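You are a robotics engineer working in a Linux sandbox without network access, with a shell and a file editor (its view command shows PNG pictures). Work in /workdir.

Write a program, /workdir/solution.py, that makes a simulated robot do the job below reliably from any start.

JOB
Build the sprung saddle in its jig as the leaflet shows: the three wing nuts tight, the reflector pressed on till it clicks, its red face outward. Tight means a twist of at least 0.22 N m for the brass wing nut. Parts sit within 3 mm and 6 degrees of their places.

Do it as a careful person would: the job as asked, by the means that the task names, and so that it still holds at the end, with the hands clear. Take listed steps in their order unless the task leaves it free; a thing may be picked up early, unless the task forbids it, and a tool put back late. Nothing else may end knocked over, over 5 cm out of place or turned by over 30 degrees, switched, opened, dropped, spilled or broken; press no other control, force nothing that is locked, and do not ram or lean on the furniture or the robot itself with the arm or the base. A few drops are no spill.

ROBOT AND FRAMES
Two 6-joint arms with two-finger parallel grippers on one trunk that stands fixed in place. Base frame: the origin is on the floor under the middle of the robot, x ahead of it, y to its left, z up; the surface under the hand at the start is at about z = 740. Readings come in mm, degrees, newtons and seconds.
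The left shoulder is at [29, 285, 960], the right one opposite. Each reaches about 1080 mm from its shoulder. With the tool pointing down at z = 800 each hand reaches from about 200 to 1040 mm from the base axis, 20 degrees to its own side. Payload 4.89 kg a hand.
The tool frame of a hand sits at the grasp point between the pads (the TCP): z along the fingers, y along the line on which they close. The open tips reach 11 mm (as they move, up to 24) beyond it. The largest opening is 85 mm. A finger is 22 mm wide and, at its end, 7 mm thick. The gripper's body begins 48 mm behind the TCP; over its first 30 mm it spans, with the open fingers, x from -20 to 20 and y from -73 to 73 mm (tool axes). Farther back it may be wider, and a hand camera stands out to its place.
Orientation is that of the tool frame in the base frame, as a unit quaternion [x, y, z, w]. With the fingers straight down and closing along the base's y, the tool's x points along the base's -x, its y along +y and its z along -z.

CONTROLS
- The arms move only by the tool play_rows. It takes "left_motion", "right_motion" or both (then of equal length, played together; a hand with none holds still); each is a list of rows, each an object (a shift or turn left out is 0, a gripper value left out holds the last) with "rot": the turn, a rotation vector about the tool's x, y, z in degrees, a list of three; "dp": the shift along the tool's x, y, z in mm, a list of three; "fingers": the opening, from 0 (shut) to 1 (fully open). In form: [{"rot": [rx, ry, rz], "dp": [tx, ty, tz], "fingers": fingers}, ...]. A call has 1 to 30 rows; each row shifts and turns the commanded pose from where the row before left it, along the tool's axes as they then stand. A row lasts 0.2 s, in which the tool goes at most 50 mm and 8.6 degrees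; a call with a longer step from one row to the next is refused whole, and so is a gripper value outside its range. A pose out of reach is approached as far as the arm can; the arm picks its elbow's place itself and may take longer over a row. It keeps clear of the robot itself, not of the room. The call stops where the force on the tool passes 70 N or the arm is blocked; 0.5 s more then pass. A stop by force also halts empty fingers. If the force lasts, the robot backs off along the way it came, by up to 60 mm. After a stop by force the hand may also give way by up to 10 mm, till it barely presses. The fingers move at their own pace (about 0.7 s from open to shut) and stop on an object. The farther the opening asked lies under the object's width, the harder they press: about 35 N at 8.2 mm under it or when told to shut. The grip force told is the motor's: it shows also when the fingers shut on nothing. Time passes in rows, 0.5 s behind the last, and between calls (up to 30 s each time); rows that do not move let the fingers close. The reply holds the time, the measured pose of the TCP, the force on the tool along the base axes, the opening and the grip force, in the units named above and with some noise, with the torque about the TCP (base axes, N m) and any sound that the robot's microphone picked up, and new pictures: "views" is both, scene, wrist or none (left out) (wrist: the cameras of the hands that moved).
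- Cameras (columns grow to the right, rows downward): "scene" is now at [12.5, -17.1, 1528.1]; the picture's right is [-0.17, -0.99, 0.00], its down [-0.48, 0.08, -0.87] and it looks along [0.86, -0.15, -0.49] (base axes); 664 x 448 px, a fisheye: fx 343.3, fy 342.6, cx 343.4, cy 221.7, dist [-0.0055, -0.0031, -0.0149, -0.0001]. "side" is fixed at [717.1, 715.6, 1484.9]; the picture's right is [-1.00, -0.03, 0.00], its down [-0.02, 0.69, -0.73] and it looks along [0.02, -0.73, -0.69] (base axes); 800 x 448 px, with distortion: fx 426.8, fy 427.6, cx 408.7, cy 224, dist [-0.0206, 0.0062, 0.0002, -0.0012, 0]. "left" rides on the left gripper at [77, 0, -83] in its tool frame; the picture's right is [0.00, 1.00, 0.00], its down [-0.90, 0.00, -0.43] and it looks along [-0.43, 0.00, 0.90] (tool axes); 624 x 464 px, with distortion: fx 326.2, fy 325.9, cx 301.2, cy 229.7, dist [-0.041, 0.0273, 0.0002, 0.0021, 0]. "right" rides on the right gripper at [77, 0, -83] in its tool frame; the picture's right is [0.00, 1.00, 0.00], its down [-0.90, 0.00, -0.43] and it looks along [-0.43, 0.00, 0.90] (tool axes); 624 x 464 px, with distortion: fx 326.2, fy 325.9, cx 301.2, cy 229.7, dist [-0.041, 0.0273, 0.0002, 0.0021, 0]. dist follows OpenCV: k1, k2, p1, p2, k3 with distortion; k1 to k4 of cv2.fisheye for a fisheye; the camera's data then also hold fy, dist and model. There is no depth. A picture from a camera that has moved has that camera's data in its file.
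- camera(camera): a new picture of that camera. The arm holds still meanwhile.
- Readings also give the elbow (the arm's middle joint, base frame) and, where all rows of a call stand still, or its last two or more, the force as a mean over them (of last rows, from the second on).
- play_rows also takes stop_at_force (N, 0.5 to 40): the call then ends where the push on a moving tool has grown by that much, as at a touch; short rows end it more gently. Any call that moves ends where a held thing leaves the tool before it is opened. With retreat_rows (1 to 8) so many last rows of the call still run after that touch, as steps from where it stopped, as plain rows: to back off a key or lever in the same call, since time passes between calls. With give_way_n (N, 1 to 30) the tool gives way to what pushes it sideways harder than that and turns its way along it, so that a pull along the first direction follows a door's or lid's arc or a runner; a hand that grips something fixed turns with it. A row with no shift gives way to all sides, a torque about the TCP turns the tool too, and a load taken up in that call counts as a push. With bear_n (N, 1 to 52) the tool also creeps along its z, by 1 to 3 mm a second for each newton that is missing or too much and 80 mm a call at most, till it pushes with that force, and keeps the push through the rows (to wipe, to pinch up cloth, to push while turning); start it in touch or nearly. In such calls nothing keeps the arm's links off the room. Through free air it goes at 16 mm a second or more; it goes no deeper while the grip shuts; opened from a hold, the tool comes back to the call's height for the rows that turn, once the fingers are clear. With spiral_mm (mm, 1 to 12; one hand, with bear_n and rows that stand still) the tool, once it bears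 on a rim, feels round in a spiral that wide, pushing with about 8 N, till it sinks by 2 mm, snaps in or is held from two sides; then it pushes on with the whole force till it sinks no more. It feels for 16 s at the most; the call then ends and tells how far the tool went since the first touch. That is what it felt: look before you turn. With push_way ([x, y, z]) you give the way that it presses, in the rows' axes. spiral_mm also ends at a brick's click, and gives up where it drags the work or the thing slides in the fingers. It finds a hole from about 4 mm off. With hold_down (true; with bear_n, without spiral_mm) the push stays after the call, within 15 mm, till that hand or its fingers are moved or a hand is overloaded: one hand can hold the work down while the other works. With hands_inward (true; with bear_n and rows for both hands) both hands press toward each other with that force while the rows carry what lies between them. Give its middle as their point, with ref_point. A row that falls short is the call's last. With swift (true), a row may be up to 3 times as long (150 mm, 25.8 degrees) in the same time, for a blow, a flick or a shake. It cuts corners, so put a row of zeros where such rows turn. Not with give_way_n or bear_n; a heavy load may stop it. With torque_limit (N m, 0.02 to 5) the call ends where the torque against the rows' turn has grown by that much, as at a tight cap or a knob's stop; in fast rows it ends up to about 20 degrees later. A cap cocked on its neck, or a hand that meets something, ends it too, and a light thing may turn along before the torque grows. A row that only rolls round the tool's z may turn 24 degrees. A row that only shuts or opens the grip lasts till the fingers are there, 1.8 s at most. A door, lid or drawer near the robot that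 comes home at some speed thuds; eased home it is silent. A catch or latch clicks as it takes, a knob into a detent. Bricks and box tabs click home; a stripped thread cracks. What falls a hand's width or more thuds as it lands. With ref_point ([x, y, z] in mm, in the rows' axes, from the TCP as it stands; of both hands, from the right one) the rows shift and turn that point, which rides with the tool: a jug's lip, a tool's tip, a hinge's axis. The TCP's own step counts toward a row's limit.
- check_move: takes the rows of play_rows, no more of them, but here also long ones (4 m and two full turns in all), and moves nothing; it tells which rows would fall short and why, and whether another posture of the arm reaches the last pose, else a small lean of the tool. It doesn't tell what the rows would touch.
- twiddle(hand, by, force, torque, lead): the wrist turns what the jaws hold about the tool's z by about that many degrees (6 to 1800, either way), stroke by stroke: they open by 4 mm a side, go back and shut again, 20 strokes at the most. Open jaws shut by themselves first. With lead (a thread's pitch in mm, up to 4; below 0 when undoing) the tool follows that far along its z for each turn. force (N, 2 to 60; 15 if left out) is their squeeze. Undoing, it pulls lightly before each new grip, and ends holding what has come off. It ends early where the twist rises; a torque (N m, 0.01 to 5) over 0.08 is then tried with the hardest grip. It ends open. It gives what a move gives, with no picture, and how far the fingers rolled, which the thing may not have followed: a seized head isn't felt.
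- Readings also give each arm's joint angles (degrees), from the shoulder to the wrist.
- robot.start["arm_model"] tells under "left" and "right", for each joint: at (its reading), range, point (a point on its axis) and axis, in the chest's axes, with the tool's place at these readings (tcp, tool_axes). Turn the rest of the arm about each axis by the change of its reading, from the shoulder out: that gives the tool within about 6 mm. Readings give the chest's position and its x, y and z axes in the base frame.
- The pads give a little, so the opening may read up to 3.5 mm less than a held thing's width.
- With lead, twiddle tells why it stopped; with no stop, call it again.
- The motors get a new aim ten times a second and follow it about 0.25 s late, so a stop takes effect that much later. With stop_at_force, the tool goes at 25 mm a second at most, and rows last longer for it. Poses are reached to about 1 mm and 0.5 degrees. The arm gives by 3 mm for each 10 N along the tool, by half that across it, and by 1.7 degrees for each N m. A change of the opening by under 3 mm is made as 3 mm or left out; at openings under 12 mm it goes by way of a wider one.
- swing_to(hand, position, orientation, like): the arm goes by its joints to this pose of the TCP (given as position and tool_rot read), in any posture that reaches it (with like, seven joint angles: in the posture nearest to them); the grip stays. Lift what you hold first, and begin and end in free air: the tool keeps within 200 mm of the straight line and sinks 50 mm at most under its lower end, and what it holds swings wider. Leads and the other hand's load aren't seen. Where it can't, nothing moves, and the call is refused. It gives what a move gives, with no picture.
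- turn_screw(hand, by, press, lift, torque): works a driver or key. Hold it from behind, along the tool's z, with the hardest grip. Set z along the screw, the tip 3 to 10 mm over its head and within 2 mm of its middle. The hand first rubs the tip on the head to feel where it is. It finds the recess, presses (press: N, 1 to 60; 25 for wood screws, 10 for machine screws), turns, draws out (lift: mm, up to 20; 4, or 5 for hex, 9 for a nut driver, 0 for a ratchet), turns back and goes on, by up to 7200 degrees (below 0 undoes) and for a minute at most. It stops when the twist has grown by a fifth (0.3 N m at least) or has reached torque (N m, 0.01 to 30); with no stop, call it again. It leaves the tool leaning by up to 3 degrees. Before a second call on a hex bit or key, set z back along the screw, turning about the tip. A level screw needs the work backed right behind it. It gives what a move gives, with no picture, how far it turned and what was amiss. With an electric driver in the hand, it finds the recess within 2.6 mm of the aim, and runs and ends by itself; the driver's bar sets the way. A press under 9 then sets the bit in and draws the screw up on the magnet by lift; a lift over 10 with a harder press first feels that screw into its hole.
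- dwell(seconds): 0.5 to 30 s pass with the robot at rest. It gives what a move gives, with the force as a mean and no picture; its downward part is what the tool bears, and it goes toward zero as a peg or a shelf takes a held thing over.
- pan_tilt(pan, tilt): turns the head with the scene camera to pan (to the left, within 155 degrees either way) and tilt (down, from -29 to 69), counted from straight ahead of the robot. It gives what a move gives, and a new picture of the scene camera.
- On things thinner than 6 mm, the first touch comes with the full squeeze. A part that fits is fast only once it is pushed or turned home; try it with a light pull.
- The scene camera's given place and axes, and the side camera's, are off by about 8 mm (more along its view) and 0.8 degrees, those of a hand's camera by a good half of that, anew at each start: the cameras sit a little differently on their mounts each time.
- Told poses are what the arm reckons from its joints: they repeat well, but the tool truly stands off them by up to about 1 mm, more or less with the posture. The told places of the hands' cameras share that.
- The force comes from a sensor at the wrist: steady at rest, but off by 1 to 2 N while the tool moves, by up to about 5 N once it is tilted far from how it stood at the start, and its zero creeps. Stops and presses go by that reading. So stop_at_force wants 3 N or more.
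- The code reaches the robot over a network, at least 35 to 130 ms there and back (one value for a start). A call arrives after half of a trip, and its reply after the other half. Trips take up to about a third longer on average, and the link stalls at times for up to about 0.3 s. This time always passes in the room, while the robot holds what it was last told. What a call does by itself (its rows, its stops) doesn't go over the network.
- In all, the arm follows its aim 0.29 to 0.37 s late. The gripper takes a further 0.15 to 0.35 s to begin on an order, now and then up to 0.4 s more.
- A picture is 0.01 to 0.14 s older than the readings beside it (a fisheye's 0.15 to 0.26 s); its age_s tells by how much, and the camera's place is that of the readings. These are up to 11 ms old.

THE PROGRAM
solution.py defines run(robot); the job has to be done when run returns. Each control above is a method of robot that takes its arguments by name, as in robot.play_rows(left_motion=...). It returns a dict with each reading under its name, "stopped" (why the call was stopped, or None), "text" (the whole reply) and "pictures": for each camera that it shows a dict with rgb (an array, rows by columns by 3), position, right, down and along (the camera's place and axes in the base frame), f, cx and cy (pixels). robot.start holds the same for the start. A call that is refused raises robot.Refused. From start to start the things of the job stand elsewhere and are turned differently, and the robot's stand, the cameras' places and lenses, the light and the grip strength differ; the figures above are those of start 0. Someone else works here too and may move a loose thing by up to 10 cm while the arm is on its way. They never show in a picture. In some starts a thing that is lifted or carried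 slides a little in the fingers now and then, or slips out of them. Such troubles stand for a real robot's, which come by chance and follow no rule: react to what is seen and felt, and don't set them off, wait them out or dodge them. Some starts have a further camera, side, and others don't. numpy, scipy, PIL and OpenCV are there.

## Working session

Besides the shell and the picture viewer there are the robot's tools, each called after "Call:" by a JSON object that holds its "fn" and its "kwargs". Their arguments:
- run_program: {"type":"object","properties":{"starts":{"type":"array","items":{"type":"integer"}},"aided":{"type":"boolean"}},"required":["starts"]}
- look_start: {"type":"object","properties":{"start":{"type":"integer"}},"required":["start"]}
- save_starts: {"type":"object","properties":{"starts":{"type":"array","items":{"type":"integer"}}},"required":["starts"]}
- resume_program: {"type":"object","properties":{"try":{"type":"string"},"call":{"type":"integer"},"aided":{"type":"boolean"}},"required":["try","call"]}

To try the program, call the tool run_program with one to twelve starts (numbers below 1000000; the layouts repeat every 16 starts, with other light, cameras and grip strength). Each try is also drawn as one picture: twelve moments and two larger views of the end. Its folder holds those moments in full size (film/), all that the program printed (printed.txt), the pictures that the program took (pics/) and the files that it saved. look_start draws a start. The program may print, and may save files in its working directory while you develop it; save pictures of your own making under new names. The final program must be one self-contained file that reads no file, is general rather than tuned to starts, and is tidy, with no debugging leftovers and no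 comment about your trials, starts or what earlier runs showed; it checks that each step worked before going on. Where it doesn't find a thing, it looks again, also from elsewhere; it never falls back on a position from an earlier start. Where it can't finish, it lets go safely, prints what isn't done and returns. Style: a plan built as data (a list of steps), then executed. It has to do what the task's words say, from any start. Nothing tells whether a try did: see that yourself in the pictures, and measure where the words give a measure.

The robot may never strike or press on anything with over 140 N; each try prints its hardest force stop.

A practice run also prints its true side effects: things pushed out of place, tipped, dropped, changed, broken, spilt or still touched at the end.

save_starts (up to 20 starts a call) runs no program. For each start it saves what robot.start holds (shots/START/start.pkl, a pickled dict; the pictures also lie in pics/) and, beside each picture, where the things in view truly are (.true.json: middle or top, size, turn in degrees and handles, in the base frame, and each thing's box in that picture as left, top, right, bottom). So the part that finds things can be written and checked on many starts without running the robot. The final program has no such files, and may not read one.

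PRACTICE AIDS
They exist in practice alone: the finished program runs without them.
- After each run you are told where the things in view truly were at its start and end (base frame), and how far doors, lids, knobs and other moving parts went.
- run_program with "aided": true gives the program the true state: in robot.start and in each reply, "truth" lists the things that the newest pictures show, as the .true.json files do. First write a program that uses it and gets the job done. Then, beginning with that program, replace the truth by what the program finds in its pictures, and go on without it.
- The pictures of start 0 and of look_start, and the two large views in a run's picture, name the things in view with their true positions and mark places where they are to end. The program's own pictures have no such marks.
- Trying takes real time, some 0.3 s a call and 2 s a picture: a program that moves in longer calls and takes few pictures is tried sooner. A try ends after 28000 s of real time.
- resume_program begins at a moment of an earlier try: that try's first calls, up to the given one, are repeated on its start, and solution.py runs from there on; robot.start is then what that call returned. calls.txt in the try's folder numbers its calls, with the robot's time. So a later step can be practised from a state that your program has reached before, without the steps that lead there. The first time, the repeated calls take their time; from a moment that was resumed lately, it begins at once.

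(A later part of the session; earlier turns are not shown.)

```bash
cd /workdir; ls; ls dev dev/src; wc -l dev/src/*.py
```

```text
dev
pics
runs
shots
solution.py
start0
tmp
dev:
ba.py
benches.pkl
data.py
det.py
dims.py
dry.py
ex1.py
ex2.py
ex3.py
ex4.py
ex5.py
ex6.py
exbase.py
exlib.py
lib.py
mounts.pkl
mounts0.pkl
rect.py
shells.pkl
src

dev/src:
10_geometry.py
20_shapes.py
30_views.py
35_paints.py
40_arm.py
50_bench.py
55_plans.py
58_steps.py
  218 dev/src/10_geometry.py
  103 dev/src/20_shapes.py
  169 dev/src/30_views.py
   52 dev/src/35_paints.py
  149 dev/src/40_arm.py
  215 dev/src/50_bench.py
  236 dev/src/55_plans.py
   27 dev/src/58_steps.py
 1169 total
```

```bash
cd /workdir; cat dev/src/10_geometry.py dev/src/20_shapes.py
```

```text
from collections import Counter, namedtuple
from functools import cached_property, lru_cache
from itertools import product

import cv2
import numpy as np
from scipy.spatial import cKDTree
from scipy.spatial.transform import Rotation

X, Y, Z = np.eye(3)


# ---------------------------------------------------------------- poses (4 x 4, mm and degrees)

def unit(v):
    return v / np.maximum(np.linalg.norm(v, axis=-1, keepdims=True), 1e-9)


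def shift(x=0.0, y=0.0, z=0.0):
    T = np.eye(4)
    T[:3, 3] = x, y, z
    return T


def turn(axis, degrees=1.0):
    T = np.eye(4)
    T[:3, :3] = cv2.Rodrigues(np.radians(degrees) * np.asarray(axis, float))[0]
    return T


def about(point, T):
    return shift(*point) @ T @ shift(*-np.asarray(point))


def nudge(step, pivot=(0, 0, 0)):
    """Six numbers as a shift and a turn about the pivot."""
    return shift(*step[:3]) @ about(pivot, turn(step[3:]))


def inverse(T):
    return np.linalg.inv(T)


def carry(T, points):
    return points @ T[:3, :3].T + T[:3, 3]


def rotvec(T):
    return np.degrees(Rotation.from_matrix(T[:3, :3]).as_rotvec())


def angle(a, b):
    return np.degrees(np.arccos(np.clip(unit(a) @ unit(b), -1, 1)))


def align(a, b):
    """The least turn that takes direction a to direction b."""
    axis = np.cross(a, b)
    return turn(unit(axis) if np.linalg.norm(axis) > 1e-9 else unit(np.cross(a, [0.8, 0.6, 0.01])), angle(a, b))


def heading(v):
    return np.degrees(np.arctan2(v[1], v[0]))


def apart(a, b):
    """The level distance between two points."""
    return np.hypot(a[0] - b[0], a[1] - b[1])


def lattice(*axes):
    return np.stack(np.meshgrid(*axes, indexing="ij"), -1).reshape(-1, len(axes)).astype(float)


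def thin(count, most):
    """Indices of at most so many of count items, evenly spread."""
    return np.linspace(0, count - 1, min(count, most)).astype(int)


# ---------------------------------------------------------------- solids

def polygon_distance(corners, points):
    """Signed distance of plane points from a polygon, below zero inside."""
    near, inside = np.full(len(points), np.inf), np.zeros(len(points), bool)
    for a, b in zip(corners, np.roll(corners, -1, 0)):
        e, w = b - a, points - a
        if a[0] != 0 or b[0] != 0:
            near = np.minimum(near, np.linalg.norm(w - np.clip(w @ e / (e @ e), 0, 1)[:, None] * e, axis=1))
        if e[1] != 0:
            inside ^= ((a[1] > points[:, 1]) != (b[1] > points[:, 1])) & (w[:, 0] < e[0] * w[:, 1] / e[1])
    return np.where(inside, -near, near)


def sides(corners, spacing):
    """For each side of a counter-clockwise polygon: its start, points along it, its way and its outward normal."""
    for a, b in zip(corners, np.roll(corners, -1, 0)):
        n = max(1, round(np.linalg.norm(b - a) / spacing))
        way = unit(b - a)
        yield a, a + np.outer((np.arange(n) + 0.5) / n, b - a), way, np.array([way[1], -way[0]])


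class Piece:
    """A swept polygon. edges: rows of (point, way, the normals of both faces); skin: rows of (point, normal)."""

    def __init__(self, edges, skin, distance, paint, place):
        edges, skin = np.array(edges, float), np.array(skin, float)
        self.edges, self.skin = edges @ place[:3, :3].T, skin @ place[:3, :3].T
        self.edges[:, 0] += place[:3, 3]
        self.skin[:, 0] += place[:3, 3]
        self.paint = paint
        self.distance = lambda points: distance(carry(inverse(place), points))


def lathe(profile, paint, place=np.eye(4), spacing=2.0):
    """A profile of (radius, height) turned about z."""
    profile = np.array(profile, float)
    faces = list(sides(profile, spacing))
    edges, skin = [], []

    def spun(v, a):
        return v[0] * np.cos(a), v[0] * np.sin(a), v[1]

    def ring(radius):
        return np.linspace(0, 2 * np.pi, max(6, round(2 * np.pi * radius / spacing)), endpoint=False)

    for (corner, points, way, normal), (_, _, _, before) in zip(faces, faces[-1:] + faces):
        if corner[0] > 0:
            edges += [(spun(corner, a), (-np.sin(a), np.cos(a), 0), spun(before, a), spun(normal, a))
                      for a in ring(corner[0])]
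        for p in points[points[:, 0] > 0]:
            skin += [(spun(p, a), spun(normal, a)) for a in ring(p[0])]
            if normal[0] > 0.5:
                half = np.pi / 36
                edges += [(spun(p, a), spun(way, a), spun(normal, a - half), spun(normal, a + half))
                          for a in np.arange(36) * 2 * half]
    return Piece(edges, skin, lambda q: polygon_distance(profile, np.c_[np.hypot(q[:, 0], q[:, 1]), q[:, 2]]),
                 paint, place)


def prism(outline, low, high, paint, place=np.eye(4), spacing=2.0):
    """An outline of (x, y) drawn up from z = low to high."""
    outline = np.array(outline, float) + [1e-6, 0]
    faces = list(sides(outline, spacing))
    n = max(1, round((high - low) / spacing))
    levels = low + (np.arange(n) + 0.5) / n * (high - low)
    edges, skin = [], []
    for (corner, points, way, normal), (_, _, _, before) in zip(faces, faces[-1:] + faces):
        edges += [((*corner, z), Z, (*before, 0), (*normal, 0)) for z in levels]
        edges += [((*p, z), (*way, 0), (*normal, 0), cap) for p in points for z, cap in ((low, -Z), (high, Z))]
        skin += [((*p, z), (*normal, 0)) for p in points for z in levels]
    (x0, y0), (x1, y1) = outline.min(0), outline.max(0)
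    grid = np.mgrid[x0 + spacing / 2:x1:spacing, y0 + spacing / 2:y1:spacing].reshape(2, -1).T
    skin += [((*p, z), cap) for p in grid[polygon_distance(outline, grid) < 0] for z, cap in ((low, -Z), (high, Z))]

    def distance(q):
        d = np.c_[polygon_distance(outline, q[:, :2]), np.maximum(low - q[:, 2], q[:, 2] - high)]
        return np.linalg.norm(np.maximum(d, 0), axis=1) + np.minimum(d.max(1), 0)
    return Piece(edges, skin, distance, paint, place)


def tube(inner, outer, low, high, paint, place=np.eye(4)):
    return lathe([(inner, low), (outer, low), (outer, high), (inner, high)], paint, place)


def block(xs, ys, zs, paint, place=np.eye(4)):
    return prism([(xs[0], ys[0]), (xs[1], ys[0]), (xs[1], ys[1]), (xs[0], ys[1])], *zs, paint, place)


class Solid:
    """A union of pieces: its edges, its painted skin, and a grid that tells what is inside."""

    def __init__(self, *pieces, cell=0.6):
        edges, skin, paint = [], [], []
        for piece in pieces:
            e, s = piece.edges, piece.skin
            for other in pieces:
                if other is not piece:
                    off = 0.2 * unit(e[:, 2] - e[:, 3])
                    e = e[np.minimum(other.distance(e[:, 0] + off), other.distance(e[:, 0] - off)) > 0]
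                    s = s[other.distance(s[:, 0] + 0.2 * s[:, 1]) > 0]
            edges.append(e)
            skin.append(s)
            paint += [piece.paint] * len(s)
        self.edges, self.skin, self.paint = np.concatenate(edges), np.concatenate(skin), np.array(paint)
        self.main_paint = np.bincount(self.paint).argmax()
        self.sharp = np.sum(self.edges[:, 2] * self.edges[:, 3], 1) < 0.8
        self.points = np.r_[self.edges[self.sharp, 0], self.skin[:, 0]]
        self.low, self.high, self.cell = self.points.min(0), self.points.max(0), cell
        self.middle, self.radius = (self.low + self.high) / 2, np.linalg.norm(self.high - self.low) / 2
        self.filled = np.zeros(((self.high - self.low) / cell).astype(int) + 2, bool)
        for piece in pieces:
            first, last = ((f(piece.edges[:, 0], 0) - self.low) / cell for f in (np.min, np.max))
            cells = np.mgrid[tuple(slice(max(0, int(a)), int(b) + 1) for a, b in zip(first, last))].reshape(3, -1).T
            cells = cells[piece.distance(self.low + (cells + 0.5) * cell) < -0.55 * cell]
            self.filled[tuple(cells.T)] = True

    def hides(self, points, eye):
        """Which of the points, in the solid's own frame, it hides from the eye."""
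        way = unit(eye - points) + 1e-9
        ends = np.sort([(self.low - points) / way, (self.high - points) / way], 0)
        enter, leave = np.maximum(ends[0].max(1), 0.8), ends[1].min(1)
        hidden, through = np.zeros(len(points), bool), np.flatnonzero(leave > enter)
        if len(through):
            steps = np.arange(0, (leave - enter).max(), 2 * self.cell)
            t = np.minimum(enter[through, None] + steps, leave[through, None])
            cells = (points[through, None] + t[..., None] * way[through, None] - self.low) / self.cell
            hidden[through] = self.filled[tuple(np.maximum(cells, 0).astype(int).transpose(2, 0, 1))].any(1)
        return hidden

    def halo(self, eye, gap):
        """Points around its outline as seen from the eye, so far out."""
        a = np.linspace(0, 2 * np.pi, 16, endpoint=False)
        outward = carry(align(Z, eye - self.middle), np.c_[np.cos(a), np.sin(a), 0 * a])
        points = self.points[thin(len(self.points), 400)]
        corners = points[(unit(points - eye) @ outward.T).argmax(0)] + gap * outward
        steps = np.linalg.norm(np.roll(corners, -1, 0) - corners, axis=1)
        along = np.cumsum(steps) - steps
        return np.transpose([np.interp(np.arange(32) / 32 * steps.sum(), along, c, period=steps.sum()) for c in corners.T])


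# ---------------------------------------------------------------- the kit, the jig and the hand as solids
# A part's origin is the middle of its foot as assembled, z up; x points to the saddle's nose.

BLACK, RED, BRASS, CREAM, STEEL, COIL, ANY = range(7)
STUDS = {"nose": (86.2, 0.0), "rear left": (-62.0, 45.0), "rear right": (-62.0, -45.0)}
STUD_TOP, SHELL_FLOOR, BOARD_THICK, PLATE = 91.6, 3.0, 9.0, 3.0
TAB_X, TAB_TOP = -106.0, 21.5
BOARD = np.array([(-403.5, -150), (396, -150), (396, 150), (-403.5, 150)])
HOLDER = (351.5, 95.0)
LEAFLET = np.array([(-237.0, 0), (227, 0), (227, 310), (-237, 310)])  # with room for its play behind the board
LEAFLET_PLACE = shift(0, -160, -BOARD_THICK) @ turn(X, 115)


def chamfered(inner, outer, height, c):
    return [(inner, 0), (outer - 1.5 * c, 0), (outer, c), (outer, height - c), (outer - 1.5 * c, height),
            (inner, height)]


def make_frame():
    pieces = [tube(11.5, 14.5, PLATE, 34, BLACK), tube(0, 21, 0, PLATE, BLACK),
              block((-115, 0), (-11.1, 11.1), (0, PLATE), BLACK),
              block((TAB_X - 1.25, TAB_X + 1.25), (-7, 7), (PLATE, TAB_TOP), ANY)]
    for p in STUDS.values():
        pieces += [tube(4.9, 15, 0, PLATE, BLACK, shift(*p)),
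                   block((0, np.hypot(*p) - 8), (-9.1, 9.1), (0, PLATE), BLACK, turn(Z, heading(p)))]
    return Solid(*pieces, cell=1.0)


def make_nut():
    wing = [(7, 2.5), (17.7, 8.8), (19, 19.6), (17.1, 22), (11.5, 22), (7, 11.3)]
    return Solid(lathe([(4.3, 0), (9.8, 0), (8, 12.7), (4.3, 12.7)], BRASS),
                 *[prism(wing, -1.8, 1.8, BRASS, turn(Z, a) @ turn(X, 90)) for a in (0, 180)])


def make_reflector():
    return Solid(block((-6.5, 6.5), (-21.5, 21.5), (0, 30), BLACK), block((-9.4, -6.5), (-19.6, 19.6), (2.2, 27.8), RED))


def tray_outline():
    joint = np.arccos(50.2 / 140.2)
    return np.array([(-48.8 + 84.7 * np.cos(a), 84.7 * np.sin(a)) for a in np.linspace(joint, 2 * np.pi - joint, 40)]
                    + [(91.4 + 34.5 * np.cos(a), 34.5 * np.sin(a)) for a in np.linspace(-joint, joint, 16)])


def make_shell():
    """The tray as its floor and the top edge of its rim, and the three studs."""
    tray = prism(TRAY, 0, SHELL_FLOOR, RED, spacing=4)
    tray.edges = tray.edges[tray.edges[:, 3, 2] > 0.9]
    tray.edges[:, 0, 2] = 15.4
    stud = [(0, 0), (3.95, 0), (3.95, STUD_TOP - 0.7), (3.1, STUD_TOP), (0, STUD_TOP)]
    return Solid(tray, *[lathe(stud, ANY, shift(*p)) for p in STUDS.values()], cell=1.2)


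def make_jig():
    """The board with its pegs and the post's holder."""
    pegs = [(-45, 94), (-45, -94), (76.4, 53), (76.4, -53), (135.4, 0), (-143, 0)]
    return Solid(prism(BOARD, -BOARD_THICK, 0, ANY, spacing=8), tube(12.5, 18.7, 0, 13.6, ANY, shift(*HOLDER)),
                 tube(0, 3.5, 0, 14, ANY, shift(351.5, 30)), *[tube(0, 6.3, 0, 20, ANY, shift(*p)) for p in pegs], cell=2.0)


SOLIDS = {
    "buffer": Solid(lathe(chamfered(4.55, 11.95, 9.8, 0.9), CREAM)),
    "seat": Solid(lathe([(4.55, 0), (18.4, 0), (20, 1.1), (20, 7.7), (18.4, 8.8), (11.7, 8.8), (11.7, 12.1),
                         (10.1, 13.2), (4.55, 13.2)], BLACK)),
    "spacer": Solid(lathe(chamfered(4.6, 8.9, 54, 0.4), BRASS)),
    "spring": Solid(lathe([(12.7, 1), (14, 0), (15.1, 0), (16.5, 1), (16.5, 46.5), (15.1, 47.5), (14, 47.5),
                           (12.7, 46.5)], COIL), cell=0.8),
    "cup": Solid(lathe([(4.5, 0), (10.1, 0), (11.7, 1.1), (11.7, 4.4), (18.95, 4.4), (18.95, 11.2), (17.2, 12.4),
                        (4.5, 12.4)], STEEL)),
    "frame": make_frame(),
    "nut": make_nut(),
    "post": Solid(lathe(chamfered(9.55, 10.95, 104.8, 0.4), ANY)),
    "collar": Solid(lathe(chamfered(11.45, 16.95, 13.8, 0.7), RED)),
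    "reflector": make_reflector(),
}
TRAY = tray_outline()
SHELL, JIG = make_shell(), make_jig()
SLOT = Solid(block((-1.8, 1.8), (-7.6, 7.6), (0, 0.4), ANY))


def pad(place=np.eye(4)):
    """A finger's origin is the middle of its pad's end, with y from the pad's face outward."""
    outline = [(-11, -37.5), (11, -37.5), (11, -3), (10.1, -0.9), (8, 0), (-8, 0), (-10.1, -0.9), (-11, -3)]
    return prism(outline, -6.65, -0.05, BLACK, place @ turn(X, 90))


KNUCKLE = [(0, -40), (-13, -60), (-13, -78), (53, -78), (29, -45.5), (14, -44.5), (11, -38.5)]
FINGER = Solid(pad(), block((-7.5, 7.5), (6, 13), (-42, -7), BLACK),
               prism(KNUCKLE, -13.5, 13.5, BLACK, turn(Z, 90) @ turn(X, 90), 3), cell=0.8)
PALM = Solid(block((-20, 20), (-40, 40), (-100, -48), BLACK), block((-57, -30), (-16, 16), (-120, -82), BLACK),
             block((36, 93), (-16, 16), (-122, -81), BLACK), tube(0, 42, -190, -98, BLACK), cell=3.0)
NOMINAL_MOUNT = shift(77, 0, -83) @ turn(Y, -25.5) @ turn(Z, 90)


def tip_reach(width):
    """How far the finger tips reach beyond the TCP at this opening."""
    return np.sqrt(57.15 ** 2 - (width / 2 - 5.6) ** 2) - 32.7


def finger_poses(width):
    return [turn(Z, side) @ shift(0, width / 2, tip_reach(width)) for side in (0, 180)]
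```

```bash
cd /workdir; cat dev/src/30_views.py dev/src/35_paints.py
```

```text
# ---------------------------------------------------------------- pictures, and fitting solids to their edges

def blur(image, sigma):
    return cv2.GaussianBlur(image, (0, 0), sigma)


def sample(image, pixels):
    """The image at an array of (column, row)."""
    flat = pixels.reshape(-1, 2).astype(np.float32)
    grid = np.resize(flat, (len(flat) // 1024 + 1, 1024, 2))
    values = cv2.remap(image, grid, None, cv2.INTER_LINEAR)
    return values.reshape(-1, *image.shape[2:])[:len(flat)].reshape(pixels.shape[:-1] + image.shape[2:])


class View:
    """A picture from a hand's camera, with the pose and the opening that the hand had."""

    def __init__(self, arm, picture):
        self.arm, self.hand, self.width, self.rgb = arm, arm.pose, arm.width, picture["rgb"]
        self.focal, self.centre = np.array([picture["f"], picture["fy"]]), np.array([picture["cx"], picture["cy"]])
        self.dist, self.size = picture["dist"], np.array(self.rgb.shape[1::-1])
        self.paints, smooth = None, blur(self.rgb.astype(np.float32), 0.6)
        self.slopes = [cv2.Scharr(smooth, cv2.CV_32F, *way) / 32 for way in ((1, 0), (0, 1))]

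    @property
    def eye(self):
        return carry(self.hand, self.arm.mount[:3, 3])

    def project(self, points):
        q = (points - self.eye) @ (self.hand @ self.arm.mount)[:3, :3]
        x, y = (np.clip(q[..., i] / np.maximum(q[..., 2], 1), -2, 2) for i in (0, 1))
        k1, k2, p1, p2 = self.dist[:4]
        r = x * x + y * y
        f = 1 + k1 * r + k2 * r * r + 2 * (p1 * y + p2 * x)
        return np.stack([x * f + p2 * r, y * f + p1 * r], -1) * self.focal + self.centre

    def shows(self, points):
        """Which of the points lie in the picture and clear of the fingers."""
        pixels = self.project(points)
        seen = np.all((pixels > 3) & (pixels < self.size - 4), 1)
        for finger in finger_poses(self.width):
            back = inverse(self.hand @ finger)
            seen[seen] = ~FINGER.hides(carry(back, points[seen]), carry(back, self.eye))
        return seen

    def sees(self, solid, pose, points, cover):
        """Which of these points of the solid are in plain view."""
        seen = self.shows(carry(pose, points))
        for other, place in [(solid, pose), *cover]:
            back = inverse(place)
            seen[seen] = ~other.hides(carry(back @ pose, points[seen]), carry(back, self.eye))
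        return seen

    def contour(self, solid, pose, most=400, cover=()):
        """The solid's edges that this view has to show: their points, their ways, which are outline, and the
        length that each stands for."""
        eye, edges = carry(inverse(pose), self.eye), solid.edges
        a, b = (np.einsum("ni,ni->n", eye - edges[:, 0], edges[:, i]) > 0 for i in (2, 3))
        every = np.flatnonzero((a != b) | (a & b & solid.sharp))
        keep = every[thin(len(every), most)]
        keep = keep[self.sees(solid, pose, edges[keep, 0], cover)]
        return carry(pose, edges[keep, 0]), edges[keep, 1] @ pose[:3, :3].T, (a != b)[keep], 2 * max(1, len(every) / most)

    def linearise(self, points):
        """The points' pixels, and how these move with the points."""
        pixels = self.project(points[:, None] + 0.1 * np.eye(4, 3, -1))
        return pixels[:, 0], (pixels[:, 1:] - pixels[:, :1]) / 0.1

    def shifted(self, points, offsets):
        """The columns and rows of the points for each of the offsets."""
        pixels, moves = self.linearise(points)
        return [np.clip(offsets @ moves[..., i].T + pixels[:, i] + 0.5, 0, self.size[i] - 1).astype(int) for i in (0, 1)]

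    def across(self, points, ways):
        return unit(self.project(points + 0.1 * ways) - self.project(points))[:, ::-1] * [1, -1]

    def match(self, points, ways, reach):
        """For edge points: how far off the picture's edge lies, how that changes with the point, and its weight."""
        (pixels, moves), across = self.linearise(points), self.across(points, ways)
        steps = np.arange(-reach - 0.5, reach + 0.6, 0.5)
        gx, gy = (sample(slope, pixels[:, None] + across[:, None] * steps[:, None]) for slope in self.slopes)
        rise, skew = (np.linalg.norm(gx * d[:, None, :1] + gy * d[:, None, 1:], axis=2)
                      for d in (across, across[:, ::-1] * [1, -1]))
        rise = cv2.GaussianBlur(rise, (3, 1), 0, borderType=cv2.BORDER_REPLICATE)
        inner = rise[:, 1:-1]
        peaks = (inner >= rise[:, :-2]) & (inner > rise[:, 2:]) & (inner > 1.7 * skew[:, 1:-1]) & (inner > 1.5)
        best = (np.sqrt(inner) * peaks * np.exp(-1.5 * (steps[1:-1] / reach) ** 2)).argmax(1) + 1
        a, b, c = (rise[np.arange(len(points)), best + i] for i in (-1, 0, 1))
        offsets = steps[best] + np.clip(0.25 * (a - c) / np.minimum(a - 2 * b + c, -1e-6), -0.5, 0.5)
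        return offsets, np.einsum("nij,nj->ni", moves, across), peaks.any(1) * b * b / (b * b + 16)

    @cached_property
    def edge_maps(self):
        """For eight directions, how clearly an edge runs across each of them near each pixel."""
        gx, gy = self.slopes
        rises = [np.linalg.norm(gx * np.float32(np.cos(a)) + gy * np.float32(np.sin(a)), axis=2)
                 for a in np.arange(8) * np.pi / 8]
        clear = [np.maximum(rises[k] - 1.5 * rises[k - 4], 0) ** 2 for k in range(8)]
        return np.uint8([255 * blur(c / (c + 0.1 * rise ** 2 + 25), 1.0) for c, rise in zip(clear, rises)])

    def echo(self, points, ways, offsets):
        """For each offset of the edge points, how many of them come to lie on edges of the picture."""
        (u, v), across = self.shifted(points, offsets), self.across(points, ways)
        return self.edge_maps[np.rint(np.arctan2(across[:, 1], across[:, 0]) * 8 / np.pi).astype(int) % 8, v, u].sum(1) / 255


def adjust(sights, slack, reaches, cover=()):
    """Finds the numbers that lay the solids' edges on those of the pictures.

    sights: (view, solid, its pose as a function of the numbers). slack: how large each number may be.
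    reaches: how far edges are sought in each round, in pixels. Also returns the share of edges borne out."""
    stiff, x, share = np.diag(1 / np.square(slack)), np.zeros(len(slack)), 0.0
    for reach in reaches:
        rows = []
        for view, solid, place in sights:
            pose = place(x)
            points, ways, outline, _ = view.contour(solid, pose, 400 + 4 * int(solid.radius), cover)
            if len(points):
                offsets, pull, weights = view.match(points, ways, reach)
                own = carry(inverse(pose), points)
                slopes = [np.sum((carry(place(x + step), own) - points) * pull, 1) / 0.01
                          for step in 0.01 * np.eye(len(x))]
                rows.append(np.c_[offsets, weights, 0.4 + 0.6 * outline, np.transpose(slopes)])
        if sum(map(len, rows)) < 20:
            return x, 0.0
        rows, step = np.concatenate(rows), np.zeros(len(x))
        (offsets, weights, counts), slopes = rows[:, :3].T, rows[:, 3:]
        for _ in range(6):
            w = weights * counts / (1 + ((offsets - slopes @ step) / (reach / 3)) ** 2) / reach
            step = np.linalg.solve(slopes.T @ (slopes * w[:, None]) + stiff, slopes.T @ (offsets * w) - stiff @ x)
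        x = x + step
        share = np.average(weights * np.exp(-(offsets - slopes @ step) ** 2), weights=counts)
    return x, share


def fit(solid, pose, views, slack, reaches=(4, 3, 2, 1.5), cover=()):
    """A solid's pose, bettered from the views, and the share of its edges that they bear out."""
    def place(x):
        return nudge(x, carry(pose, solid.middle)) @ pose
    x, share = adjust([(view, solid, place) for view in views], slack, reaches, cover)
    return place(x), share


def pad_sights(views):
    return [(view, Solid(*map(pad, finger_poses(view.width)), cell=1.0), lambda x, hand=view.hand: hand @ nudge(x[:6]))
            for view in views]


def find_mount(arm, views):
    """Where a hand's camera truly sits, from the finger pads that it sees at several openings."""
    sights, offsets = pad_sights(views), lattice(*[np.arange(-16, 17)] * 3)
    votes = sum(view.echo(*view.contour(pads, view.hand, 100)[:2], offsets @ view.hand[:3, :3].T)
                for view, pads, _ in sights)
    arm.mount = shift(*-offsets[votes.argmax()]) @ arm.mount
    x, share = adjust(sights, (3, 3, 3, 0.5, 0.5, 0.5), (5, 4, 3, 2, 1.5, 1.5))
    arm.mount = inverse(nudge(x)) @ arm.mount
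    return share


def trim_mount(arm, views, shell):
    """Betters the camera's mount with the shell, which has to stand still from view to view."""
    def place(x, hand):
        return hand @ nudge(x[:6]) @ inverse(hand) @ nudge(x[6:], shell[:3, 3]) @ shell
    sights = pad_sights(views) + [(view, SHELL, lambda x, hand=view.hand: place(x, hand)) for view in views]
    x, share = adjust(sights, (2, 2, 2, 0.4, 0.4, 0.4, 3, 3, 3, 0.05, 0.05, 1), (5, 3, 2, 1.5, 1.5))
    arm.mount = inverse(nudge(x[:6])) @ arm.mount
    return share


# ---------------------------------------------------------------- colours

GROUND_COLOURS = np.log(np.float32([(1, 1, 1), (1.27, 1.06, 0.80), (1.72, 0.49, 0.44)]))  # table, board, shell


def ramp(x, zero, one):
    return np.clip((x - zero) / np.float32(one - zero), 0, 1)


def disc(radius):
    return cv2.getStructuringElement(cv2.MORPH_ELLIPSE, (2 * radius + 1,) * 2)


def read_paints(view, jig):
    """Per pixel, from 0 to 255: the evidence for each paint (170 is none either way), how much it stands out
    from the table, the board and the shell, and how colourful it is."""
    def stencil(outline, pose):
        points = np.concatenate([along for _, along, _, _ in sides(outline, 4)])
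        pixels = view.project(carry(jig @ pose, np.pad(points, ((0, 0), (0, 1)))))
        return cv2.fillPoly(np.zeros(view.rgb.shape[:2], np.uint8), [np.rint(pixels).astype(np.int32)], 1)
    zone = np.maximum(stencil(BOARD, np.eye(4)), 2 * stencil(TRAY, shift(z=14)))
    logs = np.log(blur(view.rgb.astype(np.float32), 0.7) + 4)
    probes = carry(jig, lattice(np.arange(-600, 600, 10), np.arange(-150, 450, 10), [0]))
    u, v = view.project(probes[view.shows(probes)]).astype(int).T
    u, v = u[zone[v, u] < 2], v[zone[v, u] < 2]
    logs -= np.median(logs[v, u] - GROUND_COLOURS[zone[v, u]], 0) if len(u) else np.median(logs, (0, 1))
    red, yellow, bright = logs[..., 0] - logs[..., 1], logs[..., 1] - logs[..., 2], np.log(np.exp(logs).mean(2))
    colourful, scarlet = np.hypot(red, yellow), ramp(red - yellow, 0.2, 0.45)
    grounds = [ramp(colourful, 0.13, 0.06), ramp(np.hypot(red - 0.18, yellow - 0.28), 0.15, 0.07), scarlet]
    bare, lit, light = np.choose(zone, grounds), bright - np.float32([0, 0.04, -0.13])[zone], 0
    for _ in range(3):
        weight = bare * np.exp(-((lit - light) / 0.3) ** 2)
        total, count = (blur(cv2.resize(m, None, fx=1 / 8, fy=1 / 8, interpolation=cv2.INTER_AREA), 5)
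                        for m in (weight * lit, weight))
        light = cv2.resize(total / (count + 0.01), tuple(view.size))
    bright = bright - light
    grounds[0] *= ramp(np.abs(bright), 0.35, 0.18)
    grounds[1] *= ramp(bright, -0.8, -0.45)
    ground = np.max([like * cv2.dilate(np.uint8(zone == k), disc(6)) for k, like in enumerate(grounds)], 0)
    slope = np.hypot(*(cv2.Scharr(np.exp(bright), cv2.CV_32F, *way) / 32 for way in ((1, 0), (0, 1))))
    busy = blur(np.minimum(slope, 0.1), 3)
    grey, brass = ramp(colourful, 0.25, 0.12), ramp(yellow - np.abs(red), 0.18, 0.32)
    paints = [np.maximum(grey * ramp(bright, -0.15, -0.45), ramp(bright, -1.1, -1.5)), scarlet,
              np.maximum(brass, 0.5 * ramp(bright, 0.3, 0.45)), ramp(bright, 0.12, 0.3) * ramp(red, 0.16, 0.1),
              grey * ramp(bright, -0.5, -0.25), ramp(busy, 0.025, 0.055) * (1 - brass) * (1 - scarlet)]
    maps = [(paint - np.maximum(ground, 0.5) + 1) / 1.5 for paint in paints] + [(1.3 - 0.3 * ground) / 1.5]
    maps += [np.maximum(1 - ground, ramp(busy, 0.012, 0.035)), ramp(colourful, 0.2, 0.35)]
    maps = np.uint8(255 * np.dstack(maps) + 0.5)
    maps[stencil(LEAFLET, LEAFLET_PLACE) > 0] = [150] * 7 + [0, 0]
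    return maps
```

```bash
cd /workdir; cat dev/src/40_arm.py dev/src/58_steps.py
```

```text
# ---------------------------------------------------------------- arms

DOWN, WIDEST, STRETCH, ROLL = turn(Y, 180), 85.0, 810.0, 166.0


def row(step):
    return {"dp": step[:3, 3].tolist(), "rot": rotvec(step).tolist()}


def fingers(opening):
    return {"fingers": float(min(1.0, opening / WIDEST))}


STILL = row(np.eye(4))


def hand_pose(position, yaw=0.0, lean=0.0):
    """Fingers down with the camera on the robot's side, leaned away from the robot and then turned by yaw."""
    return shift(*position) @ turn(Z, yaw) @ turn(Y, -lean) @ DOWN


def hand_yaw(pose):
    return heading((align(pose[:3, 2], -Z) @ pose)[:3, 0] * -1)


def wrap(degrees, period=360.0):
    return (degrees + period / 2) % period - period / 2


class Trouble(Exception):
    """A step did not work."""


def raised(pose, by):
    return shift(z=by) @ pose


def lean_of(pose):
    return angle(pose[:3, 2], -Z)


class Arm:
    def __init__(self, robot, name):
        self.robot, self.name, self.side = robot, name, 1 if name == "left" else -1
        start = robot.start
        self.base = np.array(start["chest position"]) + start["arm_model"][name]["point"][0]
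        self.mount, self.offset, self.load = NOMINAL_MOUNT, np.zeros(3), None
        self.read(start)
        self.aim = self.pose

    def read(self, reply):
        self.reply = reply
        self.pose = shift(*self.offset + reply[self.name + "_position"])
        self.pose[:3, :3] = Rotation.from_quat(reply[self.name + "_tool_rot"]).as_matrix()
        if self.name in reply.get("pictures", {}):
            axes = np.transpose([reply["pictures"][self.name][key] for key in ("right", "down", "along")])
            self.pose[:3, :3] = Rotation.from_matrix(axes @ NOMINAL_MOUNT[:3, :3].T).as_matrix()
        self.width, self.squeeze = reply[self.name + "_width"], reply[self.name + "_grip_force"]
        self.force, self.torque = (np.array(reply[self.name + key]) for key in ("_wrist_force", "_ft_torque"))
        return reply

    def joints(self, pose):
        """For a tool pose: where the wrist's last joint, its middle one and the forearm's end are."""
        wrist = pose[:3, 3] - 242 * pose[:3, 2]
        bearing = np.arctan2(wrist[1] - self.base[1], wrist[0] - self.base[0])
        bearing += self.side * np.arcsin(133 / max(134, apart(wrist, self.base)))
        across, (x, y, z) = np.array([-np.sin(bearing), np.cos(bearing), 0]), pose[:3, 2]
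        middle = wrist - 100 * unit(np.array([-z * across[1], z * across[0], x * across[1] - y * across[0]]))
        return np.array([wrist, middle, middle + self.side * 133 * across])

    def posture(self, pose):
        """For a tool pose: how far the arm is stretched (817 mm at most), and the last joint's angle."""
        wrist, middle, forearm = self.joints(pose)
        return np.linalg.norm(forearm - self.base), heading([pose[:3, 0] @ (middle - wrist), pose[:3, 1] @ (wrist - middle)])

    def strain(self, pose):
        """What it costs to take this pose; infinite where the arm cannot."""
        stretch, roll = self.posture(pose)
        if not 350 < stretch < STRETCH or abs(roll) > ROLL:
            return np.inf
        return 0.2 * max(0, stretch - 785) + 0.02 * abs(roll)

    def drawn_in(self, pose):
        """The pose, or where it is too far, the like of it nearer to the shoulder."""
        while self.posture(pose)[0] > STRETCH + 2:
            pose = shift(*3 * unit(self.base - pose[:3, 3])[:2]) @ pose
        return pose

    def between(self, start, goal, shares):
        """Poses on the straight way from start to goal, rolling the way that the last joint can."""
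        tilt = rotvec(align(start[:3, 2], goal[:3, 2]))
        roll = rotvec(inverse(turn(tilt) @ start) @ goal)[2]
        roll += 360 * round((self.posture(goal)[1] - self.posture(start)[1] - roll) / 360)
        poses = [turn(tilt, s) @ start @ turn(Z, roll * s) for s in shares]
        for pose, s in zip(poses, shares):
            pose[:3, 3] = start[:3, 3] + s * (goal[:3, 3] - start[:3, 3])
        return poses

    def rows(self, goals, pace):
        """Rows through the poses, with a pause at each corner."""
        rows, at = [], self.aim
        for goal in goals:
            eighths = self.between(at, goal, np.linspace(0, 1, 9))
            swing = 8 * rotvec(inverse(eighths[0]) @ eighths[1])
            count = int(max(np.linalg.norm(goal[:3, 3] - at[:3, 3]) / pace, np.linalg.norm(swing) / 8.3)) + 1
            rows += [STILL] * bool(rows)
            for pose in self.between(at, goal, np.arange(1, count + 1) / count):
                rows.append(row(inverse(at) @ pose))
                at = pose
        return rows

    def play(self, rows, **options):
        """Plays rows and keeps track of the commanded pose, from which the next rows will count.
        Tells whether a touch or a twist that was asked for ended them."""
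        for first in range(0, len(rows), 30):
            chunk, last = rows[first:first + 30], first + 30 >= len(rows)
            asked = {key: value for key, value in options.items() if last or key != "views"}
            stopped = self.read(self.robot.play_rows(**{self.name + "_motion": chunk}, **asked))["stopped"]
            for step in chunk:
                self.aim = self.aim @ nudge([*step["dp"], *step["rot"]])
            if stopped or "views" in asked or "bear_n" in asked:
                self.aim = self.pose
            if self.load and not self.load.is_held(self):
                raise Trouble(f"the {self.load.thing.kind} left the {self.name} hand")
            if stopped and not {"stop_at_force", "torque_limit"} & set(options):
                raise Trouble(f"the {self.name} hand was stopped: {stopped}")
            if stopped:
                return True
        return False

    def go(self, *goals, opening=None, look=False):
        """Moves through the poses; with look, comes to rest and returns the camera's view."""
        rows = self.rows(goals, 48) + [STILL] * (2 if look else 0)
        if opening is not None:
            rows[0] = {**rows[0], **fingers(opening)}
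        self.play(rows, **({"views": "wrist"} if look else {}))
        if goals and np.linalg.norm((self.pose - goals[-1])[:3, 3]) > 8:
            raise Trouble(f"the {self.name} hand did not get where it was sent")
        return View(self, self.reply["pictures"][self.name]) if look else None

    def feel(self, goal, force=4.0, pace=4.0):
        """Moves slowly toward the pose and stops at a touch; returns how far short of it the hand ends."""
        touched = self.play(self.rows([goal], pace), stop_at_force=force)
        return np.linalg.norm((self.pose - goal)[:3, 3]) if touched else 0.0

    def set_fingers(self, opening):
        self.play([{**STILL, **fingers(opening)}])


# ---------------------------------------------------------------- the plan

# place: where the part ends, in the shell's frame; entry: the height at which its foot meets what guides it;
# fall: how far it may slide down by itself; host: what it has to be lined up with; finish: how it is made fast.
Step = namedtuple("Step", "name kind place entry fall host finish")


def on_stud(kind, stud, height, entry=STUD_TOP, fall=35, finish="release"):
    return Step(f"{kind} on the {stud} stud", kind, shift(*STUDS[stud], height), entry, fall, "shell", finish)


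REAR = ("rear right", "rear left")
PLAN = [
    on_stud("buffer", "nose", SHELL_FLOOR),
    *[on_stud("seat", stud, SHELL_FLOOR) for stud in REAR],
    on_stud("spacer", "nose", 13.0),
    *[on_stud("spring", stud, 11.6, entry=16.2, fall=0) for stud in REAR],
    *[on_stud("cup", stud, 54.7, fall=15) for stud in REAR],
    Step("frame on the studs", "frame", shift(z=67.0), STUD_TOP, 5, "shell", "release"),
    *[on_stud("buffer", stud, 70.0, fall=10) for stud in STUDS],
    *[on_stud("nut", stud, 80.0, fall=8, finish="screw") for stud in STUDS],
    Step("post in the socket", "post", shift(z=70.0), 101.0, 10, "frame", "release"),
    Step("collar on the socket", "collar", shift(z=101.0), 174.8, 35, "post", "release"),
    Step("reflector on the tab", "reflector", shift(TAB_X, 0, 70.4), 67.0 + TAB_TOP, 0, "frame", "click"),
]
```

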